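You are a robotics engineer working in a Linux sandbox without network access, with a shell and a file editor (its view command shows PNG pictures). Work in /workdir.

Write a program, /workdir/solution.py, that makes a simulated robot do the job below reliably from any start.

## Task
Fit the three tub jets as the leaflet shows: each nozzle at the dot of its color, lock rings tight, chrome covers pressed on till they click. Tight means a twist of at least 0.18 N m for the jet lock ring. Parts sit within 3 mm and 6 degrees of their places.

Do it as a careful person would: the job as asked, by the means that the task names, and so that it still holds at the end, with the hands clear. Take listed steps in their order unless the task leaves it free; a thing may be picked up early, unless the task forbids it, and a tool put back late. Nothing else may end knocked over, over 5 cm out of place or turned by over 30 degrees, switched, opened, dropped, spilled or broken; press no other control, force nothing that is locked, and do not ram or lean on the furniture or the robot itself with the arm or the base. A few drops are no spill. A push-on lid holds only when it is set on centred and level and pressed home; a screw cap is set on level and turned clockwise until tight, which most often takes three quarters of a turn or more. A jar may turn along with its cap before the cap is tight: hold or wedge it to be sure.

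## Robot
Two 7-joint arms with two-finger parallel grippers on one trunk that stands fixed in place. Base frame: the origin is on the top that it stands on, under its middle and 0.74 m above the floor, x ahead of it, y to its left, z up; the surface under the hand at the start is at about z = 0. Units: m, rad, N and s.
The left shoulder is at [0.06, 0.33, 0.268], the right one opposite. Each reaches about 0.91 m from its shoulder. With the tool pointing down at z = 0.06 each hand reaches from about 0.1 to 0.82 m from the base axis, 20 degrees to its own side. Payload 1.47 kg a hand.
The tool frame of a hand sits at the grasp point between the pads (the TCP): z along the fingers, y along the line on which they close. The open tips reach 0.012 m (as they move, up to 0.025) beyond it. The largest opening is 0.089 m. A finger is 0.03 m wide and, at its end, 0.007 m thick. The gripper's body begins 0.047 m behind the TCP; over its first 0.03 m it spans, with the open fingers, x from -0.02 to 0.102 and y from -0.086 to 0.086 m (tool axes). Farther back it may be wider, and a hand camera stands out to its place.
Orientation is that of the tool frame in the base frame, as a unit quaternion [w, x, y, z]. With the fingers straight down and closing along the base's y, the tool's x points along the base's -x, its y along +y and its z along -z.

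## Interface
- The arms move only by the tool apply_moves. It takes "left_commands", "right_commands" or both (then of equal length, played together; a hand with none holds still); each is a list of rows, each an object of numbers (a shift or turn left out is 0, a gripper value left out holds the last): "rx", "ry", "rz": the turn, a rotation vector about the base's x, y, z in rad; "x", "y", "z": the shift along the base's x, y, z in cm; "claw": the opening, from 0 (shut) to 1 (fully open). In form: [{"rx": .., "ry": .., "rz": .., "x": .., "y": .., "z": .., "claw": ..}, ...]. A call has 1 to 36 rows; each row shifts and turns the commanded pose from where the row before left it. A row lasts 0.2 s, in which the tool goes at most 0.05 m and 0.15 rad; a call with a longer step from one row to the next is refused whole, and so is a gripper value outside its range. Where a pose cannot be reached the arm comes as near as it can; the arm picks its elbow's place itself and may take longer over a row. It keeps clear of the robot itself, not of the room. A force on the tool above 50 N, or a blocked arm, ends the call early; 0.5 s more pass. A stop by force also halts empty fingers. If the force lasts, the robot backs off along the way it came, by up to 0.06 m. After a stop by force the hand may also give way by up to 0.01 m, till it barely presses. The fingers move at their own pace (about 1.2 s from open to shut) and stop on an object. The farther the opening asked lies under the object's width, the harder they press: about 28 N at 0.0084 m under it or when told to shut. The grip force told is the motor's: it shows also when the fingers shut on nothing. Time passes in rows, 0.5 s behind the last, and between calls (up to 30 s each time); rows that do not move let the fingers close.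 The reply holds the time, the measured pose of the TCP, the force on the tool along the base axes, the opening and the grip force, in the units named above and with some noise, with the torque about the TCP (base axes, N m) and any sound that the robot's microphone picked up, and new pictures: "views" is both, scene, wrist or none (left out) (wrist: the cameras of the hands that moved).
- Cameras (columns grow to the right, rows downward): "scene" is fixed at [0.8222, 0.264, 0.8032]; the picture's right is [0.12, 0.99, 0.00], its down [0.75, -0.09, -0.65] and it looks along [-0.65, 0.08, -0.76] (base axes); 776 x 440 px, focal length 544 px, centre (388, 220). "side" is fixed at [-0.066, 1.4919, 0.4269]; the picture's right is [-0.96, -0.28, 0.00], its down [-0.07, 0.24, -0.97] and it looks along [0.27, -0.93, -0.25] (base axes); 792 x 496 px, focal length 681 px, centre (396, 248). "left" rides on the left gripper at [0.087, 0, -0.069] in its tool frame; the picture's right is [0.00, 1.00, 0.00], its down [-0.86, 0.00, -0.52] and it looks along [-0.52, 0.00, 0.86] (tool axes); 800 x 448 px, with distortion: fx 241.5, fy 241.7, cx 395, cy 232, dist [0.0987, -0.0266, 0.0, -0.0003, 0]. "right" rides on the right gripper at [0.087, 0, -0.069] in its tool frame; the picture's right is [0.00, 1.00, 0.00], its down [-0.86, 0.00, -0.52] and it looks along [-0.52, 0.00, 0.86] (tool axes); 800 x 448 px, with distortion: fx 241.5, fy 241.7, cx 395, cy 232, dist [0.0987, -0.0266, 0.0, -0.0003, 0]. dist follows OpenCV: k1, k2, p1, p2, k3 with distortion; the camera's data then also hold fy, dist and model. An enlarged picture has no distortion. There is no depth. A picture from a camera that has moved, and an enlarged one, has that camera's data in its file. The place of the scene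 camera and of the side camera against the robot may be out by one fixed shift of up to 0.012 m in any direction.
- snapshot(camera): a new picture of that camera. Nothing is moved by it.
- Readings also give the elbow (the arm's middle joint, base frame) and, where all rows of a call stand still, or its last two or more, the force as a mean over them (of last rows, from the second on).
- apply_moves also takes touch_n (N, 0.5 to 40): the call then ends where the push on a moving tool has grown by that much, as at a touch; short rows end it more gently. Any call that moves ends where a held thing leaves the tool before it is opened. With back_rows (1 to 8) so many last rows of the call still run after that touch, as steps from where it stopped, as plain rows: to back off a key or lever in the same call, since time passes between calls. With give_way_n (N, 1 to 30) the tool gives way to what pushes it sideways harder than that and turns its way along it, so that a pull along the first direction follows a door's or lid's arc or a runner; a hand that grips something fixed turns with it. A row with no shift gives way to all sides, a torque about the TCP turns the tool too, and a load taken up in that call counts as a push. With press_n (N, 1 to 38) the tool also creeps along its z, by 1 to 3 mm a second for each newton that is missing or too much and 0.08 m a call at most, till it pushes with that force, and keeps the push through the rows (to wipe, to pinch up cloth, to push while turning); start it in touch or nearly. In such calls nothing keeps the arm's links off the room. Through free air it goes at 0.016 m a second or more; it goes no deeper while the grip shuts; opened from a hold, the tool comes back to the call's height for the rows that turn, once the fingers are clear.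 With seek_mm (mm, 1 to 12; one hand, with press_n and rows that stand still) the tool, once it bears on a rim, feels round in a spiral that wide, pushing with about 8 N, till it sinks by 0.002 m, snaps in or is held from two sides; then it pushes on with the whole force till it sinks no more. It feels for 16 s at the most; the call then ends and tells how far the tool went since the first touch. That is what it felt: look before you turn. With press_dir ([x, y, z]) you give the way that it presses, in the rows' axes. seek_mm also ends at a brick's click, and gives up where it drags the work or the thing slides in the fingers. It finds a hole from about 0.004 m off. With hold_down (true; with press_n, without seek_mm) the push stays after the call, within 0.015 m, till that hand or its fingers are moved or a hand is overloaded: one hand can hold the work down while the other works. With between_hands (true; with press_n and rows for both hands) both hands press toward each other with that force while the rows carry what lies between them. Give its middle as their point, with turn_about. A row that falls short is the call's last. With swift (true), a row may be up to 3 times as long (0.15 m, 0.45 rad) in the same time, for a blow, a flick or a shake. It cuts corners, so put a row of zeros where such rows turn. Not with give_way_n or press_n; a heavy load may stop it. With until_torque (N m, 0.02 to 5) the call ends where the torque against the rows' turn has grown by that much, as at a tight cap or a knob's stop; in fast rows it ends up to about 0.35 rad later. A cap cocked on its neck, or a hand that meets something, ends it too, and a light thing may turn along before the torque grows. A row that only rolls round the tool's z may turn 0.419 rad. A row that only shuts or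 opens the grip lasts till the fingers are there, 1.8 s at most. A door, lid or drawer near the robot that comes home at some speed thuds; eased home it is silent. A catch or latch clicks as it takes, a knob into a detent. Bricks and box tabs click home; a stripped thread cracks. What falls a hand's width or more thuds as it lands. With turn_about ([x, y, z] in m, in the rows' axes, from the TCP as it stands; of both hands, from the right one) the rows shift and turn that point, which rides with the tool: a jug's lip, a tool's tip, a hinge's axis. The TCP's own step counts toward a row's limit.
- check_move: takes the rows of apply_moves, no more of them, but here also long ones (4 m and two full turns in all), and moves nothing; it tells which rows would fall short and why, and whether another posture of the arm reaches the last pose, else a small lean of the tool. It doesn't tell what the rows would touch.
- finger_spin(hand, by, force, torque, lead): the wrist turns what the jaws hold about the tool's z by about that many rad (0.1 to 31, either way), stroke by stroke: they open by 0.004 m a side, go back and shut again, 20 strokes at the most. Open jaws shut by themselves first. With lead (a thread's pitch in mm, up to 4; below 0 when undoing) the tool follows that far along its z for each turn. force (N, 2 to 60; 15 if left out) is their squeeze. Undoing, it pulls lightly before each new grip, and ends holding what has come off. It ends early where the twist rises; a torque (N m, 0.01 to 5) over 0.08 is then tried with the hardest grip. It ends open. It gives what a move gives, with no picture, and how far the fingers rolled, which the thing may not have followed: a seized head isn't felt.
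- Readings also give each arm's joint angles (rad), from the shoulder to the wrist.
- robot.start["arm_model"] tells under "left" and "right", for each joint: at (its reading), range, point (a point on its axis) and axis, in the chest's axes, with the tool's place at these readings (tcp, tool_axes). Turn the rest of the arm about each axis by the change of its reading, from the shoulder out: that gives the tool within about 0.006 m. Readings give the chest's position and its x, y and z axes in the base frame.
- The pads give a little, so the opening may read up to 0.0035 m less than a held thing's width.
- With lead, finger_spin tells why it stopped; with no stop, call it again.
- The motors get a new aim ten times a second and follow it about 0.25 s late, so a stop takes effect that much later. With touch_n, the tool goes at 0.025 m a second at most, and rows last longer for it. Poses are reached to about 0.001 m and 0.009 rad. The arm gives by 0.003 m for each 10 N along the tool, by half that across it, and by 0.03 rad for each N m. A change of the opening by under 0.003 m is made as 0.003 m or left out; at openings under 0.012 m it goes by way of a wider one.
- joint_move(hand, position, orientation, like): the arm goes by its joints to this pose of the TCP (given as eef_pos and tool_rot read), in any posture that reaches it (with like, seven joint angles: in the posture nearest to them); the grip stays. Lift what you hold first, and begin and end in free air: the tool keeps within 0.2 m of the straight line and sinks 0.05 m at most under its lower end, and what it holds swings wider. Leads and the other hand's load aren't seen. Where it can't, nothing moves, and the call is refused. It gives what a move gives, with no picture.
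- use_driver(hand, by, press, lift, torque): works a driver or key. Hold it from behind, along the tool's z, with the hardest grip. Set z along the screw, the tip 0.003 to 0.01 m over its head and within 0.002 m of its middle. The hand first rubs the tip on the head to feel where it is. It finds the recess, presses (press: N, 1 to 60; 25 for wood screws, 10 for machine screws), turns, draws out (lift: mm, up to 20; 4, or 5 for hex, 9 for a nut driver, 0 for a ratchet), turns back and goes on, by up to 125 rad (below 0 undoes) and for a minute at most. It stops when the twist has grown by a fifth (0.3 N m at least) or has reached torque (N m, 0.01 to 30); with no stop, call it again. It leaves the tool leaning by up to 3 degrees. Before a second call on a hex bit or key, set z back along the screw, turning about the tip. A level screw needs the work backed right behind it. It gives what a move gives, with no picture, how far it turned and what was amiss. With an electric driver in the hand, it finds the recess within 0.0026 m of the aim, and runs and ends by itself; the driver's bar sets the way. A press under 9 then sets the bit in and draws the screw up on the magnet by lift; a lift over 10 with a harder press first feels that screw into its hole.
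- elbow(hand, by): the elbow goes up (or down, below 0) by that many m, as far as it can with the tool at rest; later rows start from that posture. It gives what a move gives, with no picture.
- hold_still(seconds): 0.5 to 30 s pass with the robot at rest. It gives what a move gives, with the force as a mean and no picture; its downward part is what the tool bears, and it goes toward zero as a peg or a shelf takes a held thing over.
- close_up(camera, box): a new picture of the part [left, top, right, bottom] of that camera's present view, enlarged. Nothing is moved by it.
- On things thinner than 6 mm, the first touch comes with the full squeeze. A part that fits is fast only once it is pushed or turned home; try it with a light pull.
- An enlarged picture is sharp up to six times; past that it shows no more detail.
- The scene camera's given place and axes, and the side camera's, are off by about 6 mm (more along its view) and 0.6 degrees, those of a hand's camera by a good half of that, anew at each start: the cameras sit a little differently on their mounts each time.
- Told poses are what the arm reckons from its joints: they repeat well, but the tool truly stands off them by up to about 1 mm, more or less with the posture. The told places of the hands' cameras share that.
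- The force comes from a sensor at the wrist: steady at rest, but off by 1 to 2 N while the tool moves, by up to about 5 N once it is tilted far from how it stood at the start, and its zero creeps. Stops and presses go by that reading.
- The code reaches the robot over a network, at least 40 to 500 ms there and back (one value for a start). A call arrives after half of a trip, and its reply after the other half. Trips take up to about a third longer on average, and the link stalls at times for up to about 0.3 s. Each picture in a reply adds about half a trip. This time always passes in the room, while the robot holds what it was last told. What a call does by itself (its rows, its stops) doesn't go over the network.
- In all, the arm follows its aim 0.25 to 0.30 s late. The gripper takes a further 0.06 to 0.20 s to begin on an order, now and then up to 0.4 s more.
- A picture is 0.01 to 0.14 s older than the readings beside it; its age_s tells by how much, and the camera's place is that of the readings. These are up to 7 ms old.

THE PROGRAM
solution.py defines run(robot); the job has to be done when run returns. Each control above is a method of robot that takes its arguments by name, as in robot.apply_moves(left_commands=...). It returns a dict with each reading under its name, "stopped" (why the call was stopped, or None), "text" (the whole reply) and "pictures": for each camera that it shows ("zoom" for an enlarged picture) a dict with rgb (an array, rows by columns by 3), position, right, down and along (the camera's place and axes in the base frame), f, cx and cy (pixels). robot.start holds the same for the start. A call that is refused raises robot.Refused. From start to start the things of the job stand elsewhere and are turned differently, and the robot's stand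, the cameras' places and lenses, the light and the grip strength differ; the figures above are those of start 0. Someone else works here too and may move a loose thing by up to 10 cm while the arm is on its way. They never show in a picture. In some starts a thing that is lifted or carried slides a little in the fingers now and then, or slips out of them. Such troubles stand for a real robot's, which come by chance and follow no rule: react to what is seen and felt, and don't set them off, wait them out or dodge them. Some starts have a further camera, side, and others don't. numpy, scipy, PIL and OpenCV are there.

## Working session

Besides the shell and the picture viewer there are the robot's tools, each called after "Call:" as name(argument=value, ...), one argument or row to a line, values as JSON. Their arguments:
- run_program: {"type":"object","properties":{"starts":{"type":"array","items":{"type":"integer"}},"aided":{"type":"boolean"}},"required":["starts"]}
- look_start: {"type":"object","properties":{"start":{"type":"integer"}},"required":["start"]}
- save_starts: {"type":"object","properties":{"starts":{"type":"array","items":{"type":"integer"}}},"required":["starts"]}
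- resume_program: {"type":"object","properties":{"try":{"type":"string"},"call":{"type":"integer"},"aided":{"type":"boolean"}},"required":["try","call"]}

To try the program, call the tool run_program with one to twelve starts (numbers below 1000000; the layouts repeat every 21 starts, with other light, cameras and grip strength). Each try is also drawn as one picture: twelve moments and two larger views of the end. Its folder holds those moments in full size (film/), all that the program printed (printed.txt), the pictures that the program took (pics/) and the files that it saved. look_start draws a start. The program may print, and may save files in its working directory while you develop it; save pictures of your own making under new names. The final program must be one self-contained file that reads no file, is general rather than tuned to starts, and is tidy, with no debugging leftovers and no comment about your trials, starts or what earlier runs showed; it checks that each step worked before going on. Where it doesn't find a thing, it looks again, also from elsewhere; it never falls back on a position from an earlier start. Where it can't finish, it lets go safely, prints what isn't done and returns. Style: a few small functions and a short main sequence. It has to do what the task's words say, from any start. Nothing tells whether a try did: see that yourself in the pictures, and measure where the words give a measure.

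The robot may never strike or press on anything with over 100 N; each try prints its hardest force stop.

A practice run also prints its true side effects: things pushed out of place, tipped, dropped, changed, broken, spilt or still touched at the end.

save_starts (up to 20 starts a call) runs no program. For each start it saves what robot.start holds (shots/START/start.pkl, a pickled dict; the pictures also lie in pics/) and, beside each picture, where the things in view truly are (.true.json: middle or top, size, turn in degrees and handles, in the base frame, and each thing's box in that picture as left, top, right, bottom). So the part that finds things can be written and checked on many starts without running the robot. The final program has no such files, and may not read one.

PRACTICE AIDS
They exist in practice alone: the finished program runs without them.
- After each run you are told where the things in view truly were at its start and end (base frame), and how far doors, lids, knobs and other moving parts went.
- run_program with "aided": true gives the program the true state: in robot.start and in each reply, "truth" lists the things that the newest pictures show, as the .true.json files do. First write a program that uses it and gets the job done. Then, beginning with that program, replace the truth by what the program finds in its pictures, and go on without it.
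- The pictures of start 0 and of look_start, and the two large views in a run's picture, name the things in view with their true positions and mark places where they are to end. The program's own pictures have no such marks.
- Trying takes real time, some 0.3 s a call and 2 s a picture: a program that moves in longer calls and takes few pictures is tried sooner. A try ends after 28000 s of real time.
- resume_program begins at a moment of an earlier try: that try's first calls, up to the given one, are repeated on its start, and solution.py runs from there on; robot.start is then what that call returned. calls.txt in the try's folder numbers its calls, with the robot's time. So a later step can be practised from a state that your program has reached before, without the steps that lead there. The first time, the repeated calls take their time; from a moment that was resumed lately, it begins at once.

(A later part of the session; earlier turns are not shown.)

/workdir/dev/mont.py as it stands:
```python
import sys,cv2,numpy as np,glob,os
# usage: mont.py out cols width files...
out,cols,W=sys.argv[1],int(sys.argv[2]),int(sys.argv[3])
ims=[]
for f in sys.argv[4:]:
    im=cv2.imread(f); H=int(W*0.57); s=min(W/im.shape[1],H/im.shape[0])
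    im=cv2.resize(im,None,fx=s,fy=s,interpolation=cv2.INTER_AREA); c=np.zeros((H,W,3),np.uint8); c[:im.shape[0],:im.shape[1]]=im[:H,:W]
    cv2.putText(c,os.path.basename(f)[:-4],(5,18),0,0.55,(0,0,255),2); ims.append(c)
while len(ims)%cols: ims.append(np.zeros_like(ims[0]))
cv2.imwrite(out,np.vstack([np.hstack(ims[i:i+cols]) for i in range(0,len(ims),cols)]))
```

Call:
run_program(
  starts=[0,1,6],
  aided=true,
)

```text
start 0: the program ran to its end; ended at 247 s after 148 calls; force stops 0; side effects: none; picture: runs/018_start0/film.png
truly, at the start (base frame, m): blue jet nozzle middle [0.22, 0.669, 0.035], turned -157.0 degrees; jet gasket middle [0.213, 0.135, 0.017], turned -90.0 degrees; yellow jet nozzle middle [0.161, 0.568, 0.035], turned 11.0 degrees; jet gasket middle [0.258, 0.05, 0.017], turned -90.0 degrees; grey jet nozzle middle [0.257, 0.575, 0.035], turned 31.0 degrees; jet gasket middle [0.303, 0.135, 0.017], turned -90.0 degrees; jet lock ring middle [0.429, 0.598, 0.015], turned -170.0 degrees; chrome jet cover middle [0.382, 0.286, 0.021], turned 135.0 degrees; jet lock ring middle [0.427, 0.499, 0.015], turned 41.0 degrees; chrome jet cover middle [0.408, 0.16, 0.021], turned -16.0 degrees; jet lock ring middle [0.409, 0.407, 0.015], turned -1.0 degrees; chrome jet cover middle [0.408, 0.04, 0.021], turned -62.0 degrees; teal pajama top middle [0.31, -0.228, 0.022], its own corners (two of the hem, then the upper outer ends) [[0.333, -0.279, 0.003], [0.304, -0.224, 0.002], [0.372, -0.196, 0.001], [0.195, -0.272, 0.002]], the middle of its top edge [0.275, -0.183, 0.002], 22% lying open
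truly, at the end (base frame, m): blue jet nozzle middle [0.22, 0.669, 0.035], turned -157.0 degrees; jet gasket middle [0.213, 0.135, 0.017], turned -90.0 degrees; yellow jet nozzle middle [0.161, 0.568, 0.035], turned 11.0 degrees; jet gasket middle [0.258, 0.05, 0.017], turned -90.0 degrees; grey jet nozzle middle [0.046, 0.239, 0.014], turned -69.0 degrees; jet gasket middle [0.303, 0.135, 0.017], turned -90.0 degrees; jet lock ring middle [0.429, 0.598, 0.015], turned -170.0 degrees; chrome jet cover middle [0.382, 0.286, 0.021], turned 135.0 degrees; jet lock ring middle [0.427, 0.499, 0.015], turned 41.0 degrees; chrome jet cover middle [0.408, 0.16, 0.021], turned -16.0 degrees; jet lock ring middle [0.409, 0.407, 0.015], turned -1.0 degrees; chrome jet cover middle [0.408, 0.04, 0.021], turned -62.0 degrees; jet panel middle [0.253, 0.35, 0.039], turned -90.0 degrees; teal pajama top middle [0.31, -0.228, 0.022], its own corners (two of the hem, then the upper outer ends) [[0.333, -0.279, 0.003], [0.304, -0.224, 0.002], [0.372, -0.196, 0.001], [0.195, -0.272, 0.002]], the middle of its top edge [0.275, -0.183, 0.002], 22% lying open; tub jets board middle [0.328, 0.35, 0.007], turned -90.0 degrees; folded pajama top middle [0.577, -0.264, 0.031], turned 1.0 degrees
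not done: grey nozzle

start 1: the program ran to its end; ended at 28 s after 15 calls; force stops 0; side effects: none; picture: runs/018_start1/film.png
truly, at the start (base frame, m): blue jet nozzle middle [0.325, 0.674, 0.035], turned 29.0 degrees; jet gasket middle [0.213, 0.135, 0.017], turned -90.0 degrees; yellow jet nozzle middle [0.116, 0.491, 0.028], turned -71.0 degrees; jet gasket middle [0.258, 0.05, 0.017], turned -90.0 degrees; grey jet nozzle middle [0.277, 0.546, 0.035], turned -32.0 degrees; jet gasket middle [0.303, 0.135, 0.017], turned -90.0 degrees; jet lock ring middle [0.433, 0.604, 0.015], turned -178.0 degrees; chrome jet cover middle [0.393, 0.301, 0.021], turned -173.0 degrees; jet lock ring middle [0.361, 0.505, 0.015], turned -132.0 degrees; chrome jet cover middle [0.366, 0.205, 0.021], turned -75.0 degrees; jet lock ring middle [0.403, 0.43, 0.015], turned -90.0 degrees; chrome jet cover middle [0.423, 0.019, 0.021], turned 159.0 degrees; jet panel middle [0.253, 0.35, 0.039], turned -90.0 degrees; tub jets board middle [0.328, 0.35, 0.007], turned -90.0 degrees; tub jets leaflet middle [0.6, 0.35, 0.133], turned -90.0 degrees; teal pajama top middle [0.31, -0.228, 0.022], its own corners (two of the hem, then the upper outer ends) [[0.333, -0.279, 0.003], [0.304, -0.224, 0.002], [0.372, -0.196, 0.001], [0.195, -0.272, 0.002]], the middle of its top edge [0.275, -0.183, 0.002], 22% lying open
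truly, at the end (base frame, m): blue jet nozzle middle [0.325, 0.674, 0.035], turned 29.0 degrees; jet gasket middle [0.213, 0.135, 0.017], turned -90.0 degrees; yellow jet nozzle middle [0.116, 0.491, 0.028], turned -71.0 degrees; jet gasket middle [0.258, 0.05, 0.017], turned -90.0 degrees; grey jet nozzle middle [0.277, 0.546, 0.035], turned -32.0 degrees; jet gasket middle [0.303, 0.135, 0.017], turned -90.0 degrees; jet lock ring middle [0.433, 0.604, 0.015], turned -178.0 degrees; chrome jet cover middle [0.393, 0.301, 0.021], turned -173.0 degrees; jet lock ring middle [0.361, 0.505, 0.015], turned -132.0 degrees; chrome jet cover middle [0.366, 0.205, 0.021], turned -75.0 degrees; jet lock ring middle [0.403, 0.43, 0.015], turned -90.0 degrees; chrome jet cover middle [0.423, 0.019, 0.021], turned 159.0 degrees; jet panel middle [0.253, 0.35, 0.039], turned -90.0 degrees; tub jets board middle [0.328, 0.35, 0.007], turned -90.0 degrees; teal pajama top middle [0.31, -0.228, 0.022], its own corners (two of the hem, then the upper outer ends) [[0.333, -0.279, 0.003], [0.304, -0.224, 0.002], [0.372, -0.196, 0.001], [0.195, -0.272, 0.002]], the middle of its top edge [0.275, -0.183, 0.002], 22% lying open; tub jets leaflet middle [0.6, 0.35, 0.133], turned -90.0 degrees
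no panel

start 6: the program ran to its end; ended at 160 s after 96 calls; force stops 0; side effects: none; picture: runs/018_start6/film.png
truly, at the start (base frame, m): blue jet nozzle middle [0.195, 0.656, 0.035], turned 29.0 degrees; jet gasket middle [0.213, 0.135, 0.017], turned -90.0 degrees; yellow jet nozzle middle [0.108, 0.438, 0.028], turned 43.0 degrees; jet gasket middle [0.258, 0.05, 0.017], turned -90.0 degrees; grey jet nozzle middle [0.196, 0.564, 0.035], turned -50.0 degrees; jet gasket middle [0.303, 0.135, 0.017], turned -90.0 degrees; jet lock ring middle [0.403, 0.6, 0.015], turned -90.0 degrees; chrome jet cover middle [0.403, 0.28, 0.021], turned -90.0 degrees; jet lock ring middle [0.368, 0.53, 0.015], turned 172.0 degrees; chrome jet cover middle [0.403, 0.19, 0.021], turned -90.0 degrees; jet lock ring middle [0.361, 0.404, 0.015], turned 3.0 degrees; chrome jet cover middle [0.378, 0.075, 0.021], turned -137.0 degrees; jet panel middle [0.253, 0.35, 0.039], turned -90.0 degrees; tub jets board middle [0.328, 0.35, 0.007], turned -90.0 degrees; tub jets leaflet middle [0.6, 0.35, 0.133], turned -90.0 degrees; teal pajama top middle [0.31, -0.228, 0.022], its own corners (two of the hem, then the upper outer ends) [[0.333, -0.279, 0.003], [0.304, -0.224, 0.002], [0.372, -0.196, 0.001], [0.195, -0.272, 0.002]], the middle of its top edge [0.275, -0.183, 0.002], 22% lying open
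truly, at the end (base frame, m): blue jet nozzle middle [0.253, 0.45, 0.067], turned 43.0 degrees; jet gasket middle [0.213, 0.135, 0.017], turned -90.0 degrees; yellow jet nozzle middle [0.108, 0.438, 0.028], turned 43.0 degrees; jet gasket middle [0.258, 0.05, 0.017], turned -90.0 degrees; grey jet nozzle middle [0.196, 0.564, 0.035], turned -50.0 degrees; jet gasket middle [0.303, 0.135, 0.017], turned -90.0 degrees; jet lock ring middle [0.403, 0.6, 0.015], turned -90.0 degrees; chrome jet cover middle [0.403, 0.28, 0.021], turned -90.0 degrees; jet lock ring middle [0.368, 0.53, 0.015], turned 172.0 degrees; chrome jet cover middle [0.403, 0.19, 0.021], turned -90.0 degrees; jet lock ring middle [0.361, 0.404, 0.015], turned 3.0 degrees; chrome jet cover middle [0.378, 0.075, 0.021], turned -137.0 degrees; teal pajama top middle [0.31, -0.228, 0.022], its own corners (two of the hem, then the upper outer ends) [[0.333, -0.279, 0.003], [0.304, -0.224, 0.002], [0.372, -0.196, 0.001], [0.195, -0.272, 0.002]], the middle of its top edge [0.275, -0.183, 0.002], 22% lying open; folded pajama top middle [0.577, -0.264, 0.031], turned 1.0 degrees; folded pajama top middle [0.576, -0.256, 0.01], turned -1.0 degrees
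not done: blue nozzle
```

```bash
cd /workdir && cut -c1-260 runs/018_start0/log.txt | head -70; echo; cut -c1-260 runs/018_start1/log.txt; echo; sed -n '/^.*mount blue/,$p' runs/018_start6/log.txt | cut -c1-260 | head -40
```

```text
  3 [   8.8] picture 3
  3 [   8.8] sockets 0.4s {grey:<collar  [257.2 251.3  57. ] ax=[0. 0. 1.] s=0.56>, yellow:<collar  [256.9 352.1  57. ] ax=[0. 0. 1.] s=0.57>, blue:<collar  [256.5 452.7  57. ] ax=[0. 0. 1.] s=0.54>}
  3 [   8.8] calibrate 
  5 [  11.3]   picture 5
  5 [  11.3]   fit <collar  [257.4 250.2  58.4] ax=[0. 0. 1.] s=0.54> moved [ 0.2 -1.1  1.4]
  7 [  15.2]   picture 7
  7 [  15.2]   fit <collar  [253.1 253.4  56.6] ax=[0. 0. 1.] s=0.47> moved [-0.1  0.1 -0.4]
  9 [  17.2]   picture 9
  9 [  17.2]   fit <collar  [253.3 253.5  58.7] ax=[0. 0. 1.] s=0.59> moved [0.1 0.2 1.7]
 11 [  21.1]   picture 11
 11 [  21.1]   fit <collar  [257.3 250.2  58.7] ax=[0. 0. 1.] s=0.58> moved [ 0.1 -1.2  1.7]
 13 [  24.9]   picture 13
 13 [  24.9]   fit <collar  [254.  246.1  58.6] ax=[0. 0. 1.] s=0.59> moved [ 0.8 -1.2  1.6]
 15 [  27.0]   picture 15
 15 [  27.0]   fit <collar  [254.4 246.   58.3] ax=[0. 0. 1.] s=0.60> moved [ 1.2 -1.3  1.3]
 15 [  27.0] calibrate -> True
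 15 [  27.0] camera mount [0.0016787694187977353, 0.001985988560055899, 0.003653182514653892, -6.658431042652273e-05, -2.4287572728241107e-05, 0.002839856750019592]
 17 [  31.4] picture 17
 17 [  31.4] sockets 0.3s {grey:<collar  [253.9 250.1  57. ] ax=[0. 0. 1.] s=0.56>, yellow:<collar  [253.9 350.   57. ] ax=[0. 0. 1.] s=0.58>, blue:<collar  [253.7 449.8  57. ] ax=[0. 0. 1.] s=0.52>}
 19 [  33.3] picture 19
 19 [  33.3] scan 1.4s <gasket  [214.2 134.5  13.2] ax=[0. 0. 1.] s=0.56 bar=0.00>
 21 [  38.2] picture 21
 21 [  38.2] scan 1.6s <nozzle grey [161.4 568.7  10.2] ax=[0. 0. 1.] s=0.49> <nozzle grey [256.9 575.8   8.9] ax=[0. 0. 1.] s=0.44>
 23 [  42.6] picture 23
 23 [  42.6] scan 1.4s <nozzle blue [220.9 668.3   5. ] ax=[0. 0. 1.] s=0.47>
 25 [  48.1] picture 25
 25 [  48.1] scan 1.6s <lock ring  [410.2 407.9   8.6] ax=[0. 0. 1.] s=0.77> <lock ring  [428.2 499.7   9. ] ax=[0. 0. 1.] s=0.80> <lock ring  [430.  598.1   8.9] ax=[0. 0. 1.] s=0.80>
 27 [  54.0] picture 27
 27 [  54.0] scan 1.6s <cover  [409.1 159.8   7.3] ax=[0. 0. 1.] s=0.49> <cover  [409.4  40.    7.5] ax=[0. 0. 1.] s=0.45>
 29 [  58.7] picture 29
 29 [  58.7] scan 1.4s <gasket  [304.2 134.5  13.6] ax=[0. 0. 1.] s=0.62 bar=0.01> <gasket  [214.  134.2  13.9] ax=[0. 0. 1.] s=0.60 bar=0.00>
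 29 [  58.7] mount grey nozzle
 30 [  58.7]   best_grip  -> (0.8727, 0)
 30 [  58.7]   take <nozzle grey [256.9 575.8   8.9] ax=[0. 0. 1.] s=0.44> 0.8727 0
 33 [  66.4]     picture 33
 33 [  66.4]     fit <nozzle grey [257.3 575.3   7.8] ax=[0. 0. 1.] s=0.64> moved [ 0.3 -0.4 -1.1] err [0.3 0.3 0.6] tilt 0
 35 [  70.5]     apply_moves 5 p=[257.6 574.7  65.6] w=0.0359 ff=0.0 F=[0.2, 0.1, -0.1] Tz=0.02  
 36 [  72.0]     apply_moves  p=[257.6 574.7  65.7] w=0.0178 ff=27.7 F=[0.3, 0.0, 0.3] Tz=0.01  
 36 [  72.0]   take -> <nozzle grey [257.3 575.3   7.8] ax=[0. 0. 1.] s=0.64>
 37 [  73.8]   set_on <collar  [253.9 250.1  57. ] ax=[0. 0. 1.] s=0.56> nozzle
 40 [  78.4]     picture 40
 40 [  78.4]     fit <nozzle  [224.8 229.5 111.7] ax=[-0.01 -0.01  1.  ] s=0.32> moved [-1.  -0.8 -3.4] err [-0.5 -0.7 -2.5] tilt 0
 40 [  78.4]     in_hand  -> [ -1.   -0.8 -61.4]
 40 [  78.4]     fit <collar  [254.  249.8  57. ] ax=[0. 0. 1.] s=0.50> moved [ 0.  -0.3  0. ]
 43 [  84.0]     apply_moves 3 p=[254.2 250.4 126.1] w=0.0178 ff=28.2 F=[-0.6, -0.1, 0.5] Tz=0.0 stopped in row 9 (left hand): the force on the tool changed by as much as was asked; the commanded pose now li 
 43 [  84.0]     MOVE [255.  250.5  97.4] -> False
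 43 [  84.0]     lower  -> 0.0647
 46 [  86.5]     picture 46
 46 [  86.5]     fit <nozzle  [225.1 229.  111.6] ax=[-0.01 -0.01  1.  ] s=0.32> moved [-1.  -0.8 -3.8] err [-1.2 -1.3 -3.5] tilt 0
 46 [  86.5]     in_hand  -> [ -1.1  -0.8 -61.9]
 46 [  86.5]     fit <collar  [254.  249.7  57. ] ax=[0. 0. 1.] s=0.53> moved [ 0.  -0.1  0. ]
 49 [  92.0]     apply_moves 3 p=[255.1 250.5 127. ] w=0.0178 ff=28.3 F=[-0.5, -0.2, 0.4] Tz=0.0 stopped in row 8 (left hand): the force on the tool changed by as much as was asked; the commanded pose now li 
 49 [  92.0]     MOVE [255.1 250.5  97.9] -> False
 49 [  92.0]     lower  -> 0.0651
 52 [  94.5]     picture 52
 52 [  94.5]     fit <nozzle  [224.3 228.9 111.2] ax=[-0.01 -0.01  1.  ] s=0.32> moved [-1.2 -0.7 -3.8] err [-1.  -1.4 -3. ] tilt 0
 52 [  94.5]     in_hand  -> [ -1.3  -0.7 -61.8]
 52 [  94.5]     fit <collar  [254.  249.6  57. ] ax=[0. 0. 1.] s=0.51> moved [ 0.  -0.1  0. ]
 55 [ 100.1]     apply_moves 3 p=[255.  250.  126.5] w=0.0178 ff=27.7 F=[-0.3, -0.2, 0.5] Tz=0.01 stopped in row 9 (left hand): the force on the tool changed by as much as was asked; the commanded pose now li 
 55 [ 100.1]     MOVE [255.3 250.3  97.8] -> False
 55 [ 100.1]     lower  -> 0.0647
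 58 [ 102.7]     picture 58
 58 [ 102.7]     fit <nozzle  [225.  228.8 111.6] ax=[-0.01 -0.01  1.  ] s=0.30> moved [-0.7 -1.  -3.2] err [-1.3 -1.5 -2.6] tilt 0
 58 [ 102.7]     in_hand  -> [ -0.8  -1.  -61.2]
 58 [ 102.7]     fit <collar  [253.7 249.5  57. ] ax=[0. 0. 1.] s=0.51> moved [-0.3 -0.1  0. ]
 61 [ 108.2]     apply_moves 3 p=[255.2 250.4 126.9] w=0.0178 ff=27.5 F=[-0.4, 0.0, 0.4] Tz=0.0 stopped in row 9 (left hand): the force on the tool changed by as much as was asked; the commanded pose now li 
 61 [ 108.2]     MOVE [254.5 250.6  97.2] -> False
 61 [ 108.2]     lower  -> 0.0657
 62 [ 109.6]   set_on -> False
 63 [ 111.4]   apply_moves  p=[254.8 250.6 173.4] w=0.0363 ff=0.1 F=[0.0, 0.2, -0.1] Tz=0.0  

  3 [   9.0] picture 3
  3 [   9.0] sockets 0.4s {grey:<collar  [254.5 248.3  57. ] ax=[0. 0. 1.] s=0.36>, yellow:<collar  [254.4 350.3  57. ] ax=[0. 0. 1.] s=0.39>, blue:<collar  [254.5 450.9  57. ] ax=[0. 0. 1.] s=0.29>}
  3 [   9.0] calibrate 
  5 [  11.8]   picture 5
  5 [  11.8]   fit <collar  [256.2 451.   61.2] ax=[0. 0. 1.] s=0.39> moved [1.6 0.1 4.2]
  7 [  15.7]   picture 7
  7 [  15.7]   fit <collar  [251.4 451.9  50.3] ax=[0. 0. 1.] s=0.29> moved [ 0.8 -1.  -6.7]
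  9 [  17.8]   picture 9
  9 [  17.8]   fit <collar  [251.8 450.7  55. ] ax=[0. 0. 1.] s=0.35> moved [ 1.3 -2.2 -2. ]
 11 [  21.7]   picture 11
 11 [  21.7]   fit <collar  [251.2 449.3  53.9] ax=[0. 0. 1.] s=0.23> moved [-3.4 -1.6 -3.1]
 13 [  25.6]   picture 13
 13 [  25.6]   fit <collar  [254.6 445.5  60.7] ax=[0. 0. 1.] s=0.35> moved [ 2.1 -1.5  3.7]
 15 [  27.8]   picture 15
 15 [  27.8]   fit <collar  [250.4 448.7  43.3] ax=[0. 0. 1.] s=0.23> moved [ -2.1   1.8 -13.7]
 15 [  27.8] calibrate -> False
 15 [  27.8] camera mount [0.00054172646749879, 0.002317982722877073, 0.0049029750060902025, 0.002212919659428575, -0.007133555651082878, -0.004507759226956996]
 15 [  27.8] end cpu 1

 29 [  50.2] mount blue nozzle
 30 [  50.2]   best_grip  -> (1.2217, 0)
 30 [  50.2]   take <nozzle blue [196.  649.6  -2.7] ax=[0. 0. 1.] s=0.43> 1.2217 0
 33 [  57.9]     picture 33
 33 [  57.9]     fit <nozzle blue [195.4 655.8   7.7] ax=[0. 0. 1.] s=0.65> moved [-0.6  6.2 10.4] err [ 0.4 -0.2  0.6] tilt 0
 35 [  60.9]     apply_moves 5 p=[195.5 656.1  65.2] w=0.036 ff=0.1 F=[-0.3, 0.1, 0.3] Tz=0.0  
 36 [  62.3]     apply_moves  p=[195.5 656.1  65.1] w=0.0175 ff=27.8 F=[-0.1, 0.2, 0.0] Tz=0.0  
 36 [  62.3]   take -> <nozzle blue [195.4 655.8   7.7] ax=[0. 0. 1.] s=0.65>
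 37 [  63.8]   set_on <collar  [253.1 450.1  57. ] ax=[0. 0. 1.] s=0.54> nozzle
 40 [  67.2]     picture 40
 40 [  67.2]     fit <nozzle  [252.7 414.  113.9] ax=[-0.   -0.01  1.  ] s=0.32> moved [ 0.1 -1.3 -1. ] err [ 0.7 -1.3 -1.3] tilt 0
 40 [  67.2]     in_hand  -> [  0.1  -1.3 -59. ]
 40 [  67.2]     fit <collar  [253.4 449.8  57. ] ax=[0. 0. 1.] s=0.44> moved [ 0.3 -0.3  0. ]
 43 [  71.6]     apply_moves 3 p=[253.4 451.  125.4] w=0.0175 ff=27.5 F=[-0.4, -0.3, 0.5] Tz=0.01 stopped in row 8 (left hand): the force on the tool changed by as much as was asked; the commanded pose now li 
 43 [  71.6]     MOVE [253.3 451.1  95. ] -> False
 43 [  71.6]     lower  -> 0.0664
 46 [  73.8]     picture 46
 46 [  73.8]     fit <nozzle  [252.8 413.6 114.1] ax=[-0.   -0.01  1.  ] s=0.34> moved [-0.1 -1.5 -1.1] err [-0.2 -1.6 -1.1] tilt 0
 46 [  73.8]     in_hand  -> [ -0.1  -1.5 -59.1]
 46 [  73.8]     fit <collar  [253.5 449.8  57. ] ax=[0. 0. 1.] s=0.44> moved [ 0.1 -0.   0. ]
 49 [  78.3]     apply_moves 3 p=[254.  450.6 125. ] w=0.0175 ff=27.6 F=[-0.5, -0.5, -0.1] Tz=0.01 stopped in row 8 (left hand): the force on the tool changed by as much as was asked; the commanded pose now li 
 49 [  78.3]     MOVE [253.6 451.3  95.1] -> False
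 49 [  78.3]     lower  -> 0.0659
 52 [  80.4]     picture 52
 52 [  80.4]     fit <nozzle  [252.7 413.8 113.7] ax=[-0.   -0.01  1.  ] s=0.32> moved [ 0.  -1.1 -1.3] err [-0.3 -1.6 -1.5] tilt 0
 52 [  80.4]     in_hand  -> [  0.   -1.1 -59.3]
 52 [  80.4]     fit <collar  [253.2 449.8  57. ] ax=[0. 0. 1.] s=0.43> moved [-0.2 -0.   0. ]
 55 [  85.1]     apply_moves 3 p=[252.9 450.6 124.7] w=0.0175 ff=28.4 F=[-0.3, 0.0, -0.1] Tz=0.0 stopped in row 9 (left hand): the force on the tool changed by as much as was asked; the commanded pose now li 
 55 [  85.1]     MOVE [253.2 450.9  95.3] -> False
 55 [  85.1]     lower  -> 0.0654
 58 [  87.2]     picture 58
 58 [  87.2]     fit <nozzle  [253.1 414.  114.1] ax=[-0.   -0.01  1.  ] s=0.33> moved [ 0.2 -1.4 -1.2] err [ 0.1 -1.2 -1. ] tilt 0
 58 [  87.2]     in_hand  -> [  0.2  -1.3 -59.2]
 58 [  87.2]     fit <collar  [253.5 449.9  57. ] ax=[0. 0. 1.] s=0.43> moved [0.3 0.2 0. ]
 61 [  91.8]     apply_moves 3 p=[253.7 451.  125. ] w=0.0175 ff=27.8 F=[-0.3, -0.2, -0.1] Tz=0.01 stopped in row 9 (left hand): the force on the tool changed by as much as was asked; the commanded pose now li 
 61 [  91.8]     MOVE [253.3 451.3  95.2] -> False
 61 [  91.8]     lower  -> 0.0658
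 62 [  93.0]   set_on -> False
 63 [  94.2]   apply_moves  p=[253.4 450.7 173.4] w=0.0365 ff=0.2 F=[0.0, 0.0, 0.1] Tz=0.0  
 66 [  98.3]   picture 66
```

```bash
cd /workdir && ls runs/018_start0/pics | head -30 | tr '\n' ' '; python dev/mont.py dev/a.png 2 800 runs/018_start0/pics/021_zoom.png runs/018_start0/pics/040_zoom.png runs/018_start6/pics/040_zoom.png runs/018_start1/pics/015_zoom.png runs/018_start1/pics/011_zoom.png runs/018_start0/pics/019_zoom.png
```

```text
000_left.json 000_left.png 000_right.json 000_right.png 000_scene.json 000_scene.png 000_side.json 000_side.png 004_zoom.json 004_zoom.png 006_zoom.json 006_zoom.png 009_zoom.json 009_zoom.png 011_zoom.json 011_zoom.png 014_zoom.json 014_zoom.png 016_zoom.json 016_zoom.png 019_zoom.json 019_zoom.png 021_zoom.json 021_zoom.png 024_zoom.json 024_zoom.png 026_zoom.json 026_zoom.png 029_zoom.json 029_zoom.png [ WARN:0@0.019] global loadsave.cpp:275 findDecoder imread_('runs/018_start0/pics/040_zoom.png'): can't open/read file: check file path/integrity
Traceback (most recent call last):
  File "/workdir/dev/mont.py", line 6, in <module>
    im=cv2.imread(f); H=int(W*0.57); s=min(W/im.shape[1],H/im.shape[0])
                                             ^^^^^^^^
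AttributeError: 'NoneType' object has no attribute 'shape'
```

View /workdir/dev/a.png

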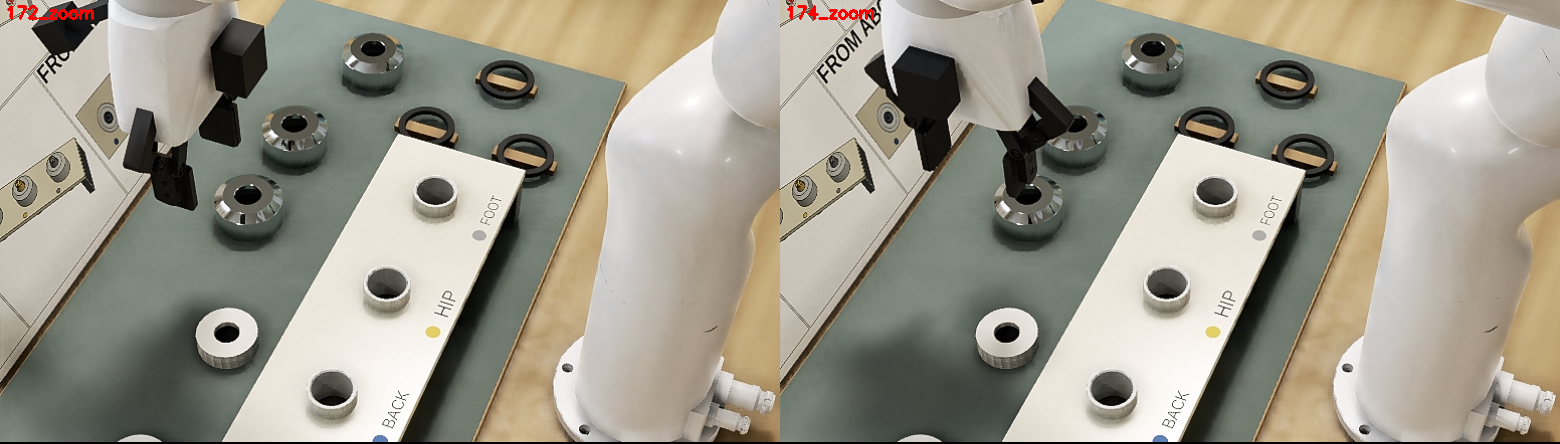

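```bash
cd /workdir && wc -l src/*.py dev/*.py && cat src/0_head.py src/1_vision.py
```

```text
   73 src/0_head.py
  159 src/1_vision.py
  105 src/2_hand.py
  167 src/3_room.py
   87 src/4_pick.py
  154 src/5_fit.py
    6 dev/c1.py
   14 dev/c2.py
   10 dev/c3.py
   43 dev/cal0.py
   12 dev/common.py
   10 dev/data.py
   20 dev/e1.py
   10 dev/e10.py
   17 dev/e11.py
   44 dev/e12.py
   23 dev/e2.py
   31 dev/e3.py
   26 dev/e4.py
   22 dev/e5.py
   22 dev/e6.py
   27 dev/e7.py
   27 dev/e8.py
   21 dev/e9.py
   24 dev/env.py
   20 dev/f1.py
   11 dev/h1.py
   17 dev/h2.py
   39 dev/h3.py
   12 dev/k1.py
   78 dev/lib.py
   63 dev/log.py
   10 dev/mont.py
   15 dev/montage.py
   19 dev/s1.py
   19 dev/s2.py
    8 dev/t1.py
    7 dev/t2.py
   11 dev/truth.py
   39 dev/vis.py
   21 dev/x1.py
 1543 total
"""Fits three tub jets: nozzles, then gaskets, then lock rings, then chrome covers."""
from collections import namedtuple
from dataclasses import dataclass, replace
from itertools import permutations

import cv2
import numpy as np
from scipy.optimize import least_squares
from scipy.spatial.transform import Rotation

MM = 0.001
FLAT, UP = np.eye(3)[:2], np.eye(3)[2]


class Shape:
    """A turned part: outer and inner profile as (height, radius) corners in mm, and the score that proves it."""

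    def __init__(self, name, sure, outer, inner=()):
        self.name, self.sure = name, sure
        self.outer = np.array(outer) * MM
        self.inner = np.array(inner).reshape(-1, 2) * MM
        self.height, self.radius = self.outer.max(axis=0)

    def contains(self, height, radius):
        wall = np.interp(height, *self.outer.T, left=0, right=0)
        hole = np.interp(height, *self.inner.T) if len(self.inner) else -1
        return (radius < wall - 0.1 * MM) & (radius > hole + 0.1 * MM)


NOZZLE = Shape("nozzle", 0.36, [(1.5, 13.85), (29.2, 13.85), (30.2, 13), (30.2, 8.75), (54.2, 8.75), (55.7, 7.6)])
GASKET = Shape("gasket", 0.46, [(0.9, 24.35), (4.8, 24.35)], [(0.9, 18.25), (4.8, 18.25)])
RING = Shape("lock ring", 0.52, [(0, 23.2), (14.6, 23.2)], [(0, 18), (10, 18), (10, 9.7), (14.6, 9.7)])
COVER = Shape("cover", 0.33, [(0, 27.95), (21.8, 27.95), (26.9, 20.55)],
              [(0, 25), (22.5, 25), (22.5, 10.95), (26.9, 10.95)])
COLLAR = Shape("collar", 0.15, [(0, 17.5), (12.4, 17.5), (13, 16.9)], [(12, 14.4), (13, 15.4)])
DOT = Shape("dot", 0.5, [(0, 5)])

# Heights above the table: of the kit's surfaces, and of each part's foot once it is home.
BOARD, BAR, PANEL, JET_TOP = 7 * MM, 14 * MM, 57 * MM, 95 * MM
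HOME = {COLLAR: PANEL, NOZZLE: 39 * MM, GASKET: PANEL, RING: 61.5 * MM, COVER: 57.5 * MM}
PITCH = 0.1                      # from socket to socket
PANEL_HALF = (0.058, 0.162)      # across and along the row of sockets
LEAFLET = (0.248, 0.22, 0.48)    # how far beyond the sockets it stands, its half width, its lean

# How a part is held: the opening to come with, the one to ask for, its width, and where the tips end on it.
Grip = namedtuple("Grip", "open shut width edge")
GRIP = {NOZZLE: Grip(0.036, 0.0, 0.018, 33 * MM), GASKET: Grip(0.058, 0.034, 0.034, -4.5 * MM),
        RING: Grip(0.058, 0.0, 0.046, 2.5 * MM), COVER: Grip(0.069, 0.0, 0.057, 3 * MM)}
WIDEST, FINGER = 0.089, 0.015    # the largest opening, half a finger's width
TRAVEL = 0.19                    # a height at which the hand and its load pass over everything


def unit(vector):
    return vector / np.linalg.norm(vector, axis=-1, keepdims=True)


def level(angle):
    """The level unit vector with this bearing."""
    return np.array([np.cos(angle), np.sin(angle), 0.0])


def bearing(vector):
    return np.arctan2(vector[1], vector[0])


def wrap(angle):
    return (angle + np.pi) % (2 * np.pi) - np.pi


def gap(a, b):
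    """The distance between two places as seen from above."""
    return np.hypot(a[0] - b[0], a[1] - b[1])


# ---------------------------------------------------------------- seeing

@dataclass(eq=False)
class Thing:
    """A part with the middle of its foot, its axis and how well the picture bore that out."""
    shape: Shape
    foot: np.ndarray
    axis: np.ndarray
    score: float = 0.0
    colour: str = None
    bar: float = None

    def at(self, height):
        return self.foot + height * self.axis

    @property
    def middle(self):
        return self.at(self.shape.height / 2)

    @property
    def upright(self):
        return self.axis[2] > 0.9

    @property
    def certainty(self):
        return self.score / self.shape.sure

    @property
    def extent(self):
        """How far it reaches from its middle, sideways and upward."""
        half, radius = self.shape.height / 2, self.shape.radius
        return (radius, half) if abs(self.axis[2]) > 0.7 else (np.hypot(radius, half), radius)


class View:
    """A picture of the hand camera, with the camera's pose corrected by its mounting error."""

    def __init__(self, picture, mount):
        self.picture, self.rgb = picture, picture["rgb"]
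        told = Rotation.from_matrix(np.column_stack([picture[k] for k in ("right", "down", "along")]))
        self.place = picture["position"] + told.apply(mount[:3])
        self.axes = (told * Rotation.from_rotvec(mount[3:])).as_matrix()
        self.focal, self.centre = picture["f"], np.array([picture["cx"], picture["cy"]])
        self.fields = {}

    def project(self, points):
        local = (points - self.place) @ self.axes
        return local[..., :2] / local[..., 2:] * self.focal + self.centre

    def on_plane(self, pixel, height):
        ray = self.axes @ np.append((pixel - self.centre) / self.focal, 1)
        return self.place + ray * (height - self.place[2]) / ray[2]

    def shows(self, points):
        pixels = self.project(points)
        ahead = (points - self.place) @ self.axes[:, 2] > 0
        return ahead & np.all((pixels > 0) & (pixels < self.rgb.shape[1::-1]), axis=-1)

    def colours(self, points):
        pixels = self.project(points).astype(np.float32)[None]
        return cv2.remap(self.rgb, pixels, None, cv2.INTER_LINEAR)[0].astype(float)

    def edges(self, blur):
        """Edge directions as doubled angles, faint and strong edges alike, spread by blur pixels."""
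        if not self.fields:
            tone = cv2.GaussianBlur(np.sqrt(self.rgb.astype(np.float32) + 8), (0, 0), 1)
            gx, gy = (cv2.Sobel(tone, -1, *order, scale=1 / 8) for order in ((1, 0), (0, 1)))
            field = np.dstack([(gx * gx - gy * gy).mean(2), (2 * gx * gy).mean(2)])
            power = np.linalg.norm(field, axis=2) + 1e-9
            ridge = cv2.morphologyEx(np.sqrt(power), cv2.MORPH_TOPHAT, np.ones((7, 7))) ** 2
            scale = cv2.dilate(ridge, np.ones((5, 5))) + 0.005 + 12 * np.median(ridge)
            self.fields[0] = field * (ridge / scale / power)[..., None]
        sigma = 2 ** (round(2 * np.log2(max(blur, 0.5))) / 2)
        if sigma not in self.fields:
            self.fields[sigma] = cv2.GaussianBlur(self.fields[0], (0, 0), sigma) * np.float32(np.hypot(1, sigma / 0.8))
        return self.fields[sigma]

    def match(self, points, tangents, blur):
        """How well each set of outline points lies on the picture's edges, about 0 to 1."""
        usual = points[len(points) // 2]
        along = self.project(usual + MM * tangents) - self.project(usual)
        angle = 2 * np.arctan2(along[:, 1], along[:, 0])
        scale = self.focal / ((usual.mean(0) - self.place) @ self.axes[:, 2])
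        found = cv2.remap(self.edges(blur * scale), self.project(points).astype(np.float32), None, cv2.INTER_LINEAR)
        return -(found[..., 0] @ np.cos(angle) + found[..., 1] @ np.sin(angle)) / len(angle)


def outline(shape, axis, eye, spacing):
    """The points and directions of the edges that an eye sees; all places are from the part's foot."""
    aside = eye - axis * (eye @ axis)
    front = unit(aside + 1e-6)
    side = np.cross(axis, front)
    spots = []
    for height, radius in np.vstack([shape.outer, shape.inner]):
        turn = np.linspace(0, 2 * np.pi, int(2 * np.pi * radius / spacing), endpoint=False)
        spots += [(height, radius, angle, 0) for angle in turn]
    for (low, radius), (high, other) in zip(shape.outer, shape.outer[1:]):
        if radius == other < np.linalg.norm(aside):
            flank = np.arccos(radius / np.linalg.norm(aside))
            spots += [(h, radius, a, 1) for h in np.arange(low, high, spacing)[1:] for a in (flank, -flank)]
    height, radius, angle, straight = np.array(spots).T[..., None]
    points = height * axis + radius * (np.cos(angle) * front + np.sin(angle) * side)
    tangents = np.where(straight, axis, np.cos(angle) * side - np.sin(angle) * front)
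    sight = points[:, None] + unit(eye - points)[:, None] * np.geomspace(0.5 * MM, 60 * MM, 20)[:, None]
    up = sight @ axis
    hidden = shape.contains(up, np.linalg.norm(sight - up[..., None] * axis, axis=2)).any(1)
    return points[~hidden], tangents[~hidden]


def fit(view, guess, shifts, turns=()):
    """Lay a part's outline on the picture; shifts and turns are vectors as long as the guess may be off."""
    shifts, turns = np.reshape(shifts, (-1, 3)), np.reshape(turns, (-1, 3))
    shape, half = guess.shape, guess.shape.height / 2
    mean, spread = np.zeros(len(shifts) + len(turns)), np.eye(len(shifts) + len(turns)) * 0.36
    middle, axis = guess.middle, guess.axis
    random = np.random.default_rng(0)
    for blur in np.geomspace(np.linalg.norm(shifts, axis=1).max() / 6, 0.1 * MM, 10):
        points, tangents = outline(shape, axis, view.place - middle + half * axis, 3 * MM)
        points -= half * axis
        steps = np.clip(random.multivariate_normal(mean, spread, 250), -1.2, 1.2) - mean
        moved = middle + (steps[:, :len(shifts)] @ shifts)[:, None] + points
        if len(turns):
            moved += np.cross((steps[:, len(shifts):] @ turns)[:, None], points)
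        best = steps[np.argsort(view.match(moved, tangents, blur))[-20:]]
        mean += best.mean(0)
        spread = 0.2 * spread + np.atleast_2d(np.cov(best.T))
        middle = guess.middle + mean[:len(shifts)] @ shifts
        axis = Rotation.from_rotvec(mean[len(shifts):] @ turns).apply(guess.axis)
    foot = middle - half * axis
    points, tangents = outline(shape, axis, view.place - foot, 2 * MM)
    return replace(guess, foot=foot, axis=axis, score=view.match(foot + points[None], tangents, 0.15 * MM)[0])


def search(view, shape, axis, height, middle, reach, step=2 * MM):
    """The best places for a part with this axis and its foot at this height, in a square round middle."""
    side = 25
    grid = (np.indices((side, side, 1)).reshape(3, -1).T - [side // 2, side // 2, 0]) * step
    span = np.arange(-np.ceil(reach / side / step - 0.5), reach / side / step + 0.5) * side * step
    found = []
    for foot in (np.array([middle[0] + x, middle[1] + y, height]) for x in span for y in span):
        if view.shows(foot + grid[::side + 1]).any():
            points, tangents = outline(shape, axis, view.place - foot, 6 * MM)
            scores = view.match(foot + grid[:, None] + points, tangents, 0.4 * step)
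            found.append(Thing(shape, foot + grid[scores.argmax()], axis, scores.max()))
    return sorted(found, key=lambda thing: -thing.score)


def colour_at(view, points):
    red, _, blue = np.median(view.colours(points), axis=0) + 5
    return "blue" if blue > 1.5 * red else "yellow" if blue < 0.64 * red else "grey"


def bar_under(view, gasket):
    """The bearing of the wooden bar that shows through a gasket."""
    angles = np.linspace(0, 2 * np.pi, 48, endpoint=False)
    red, _, blue = view.colours(gasket.foot + 12 * MM * np.array([level(a) for a in angles])).T
    return np.angle((red - blue) @ np.exp(2j * angles)) / 2
```

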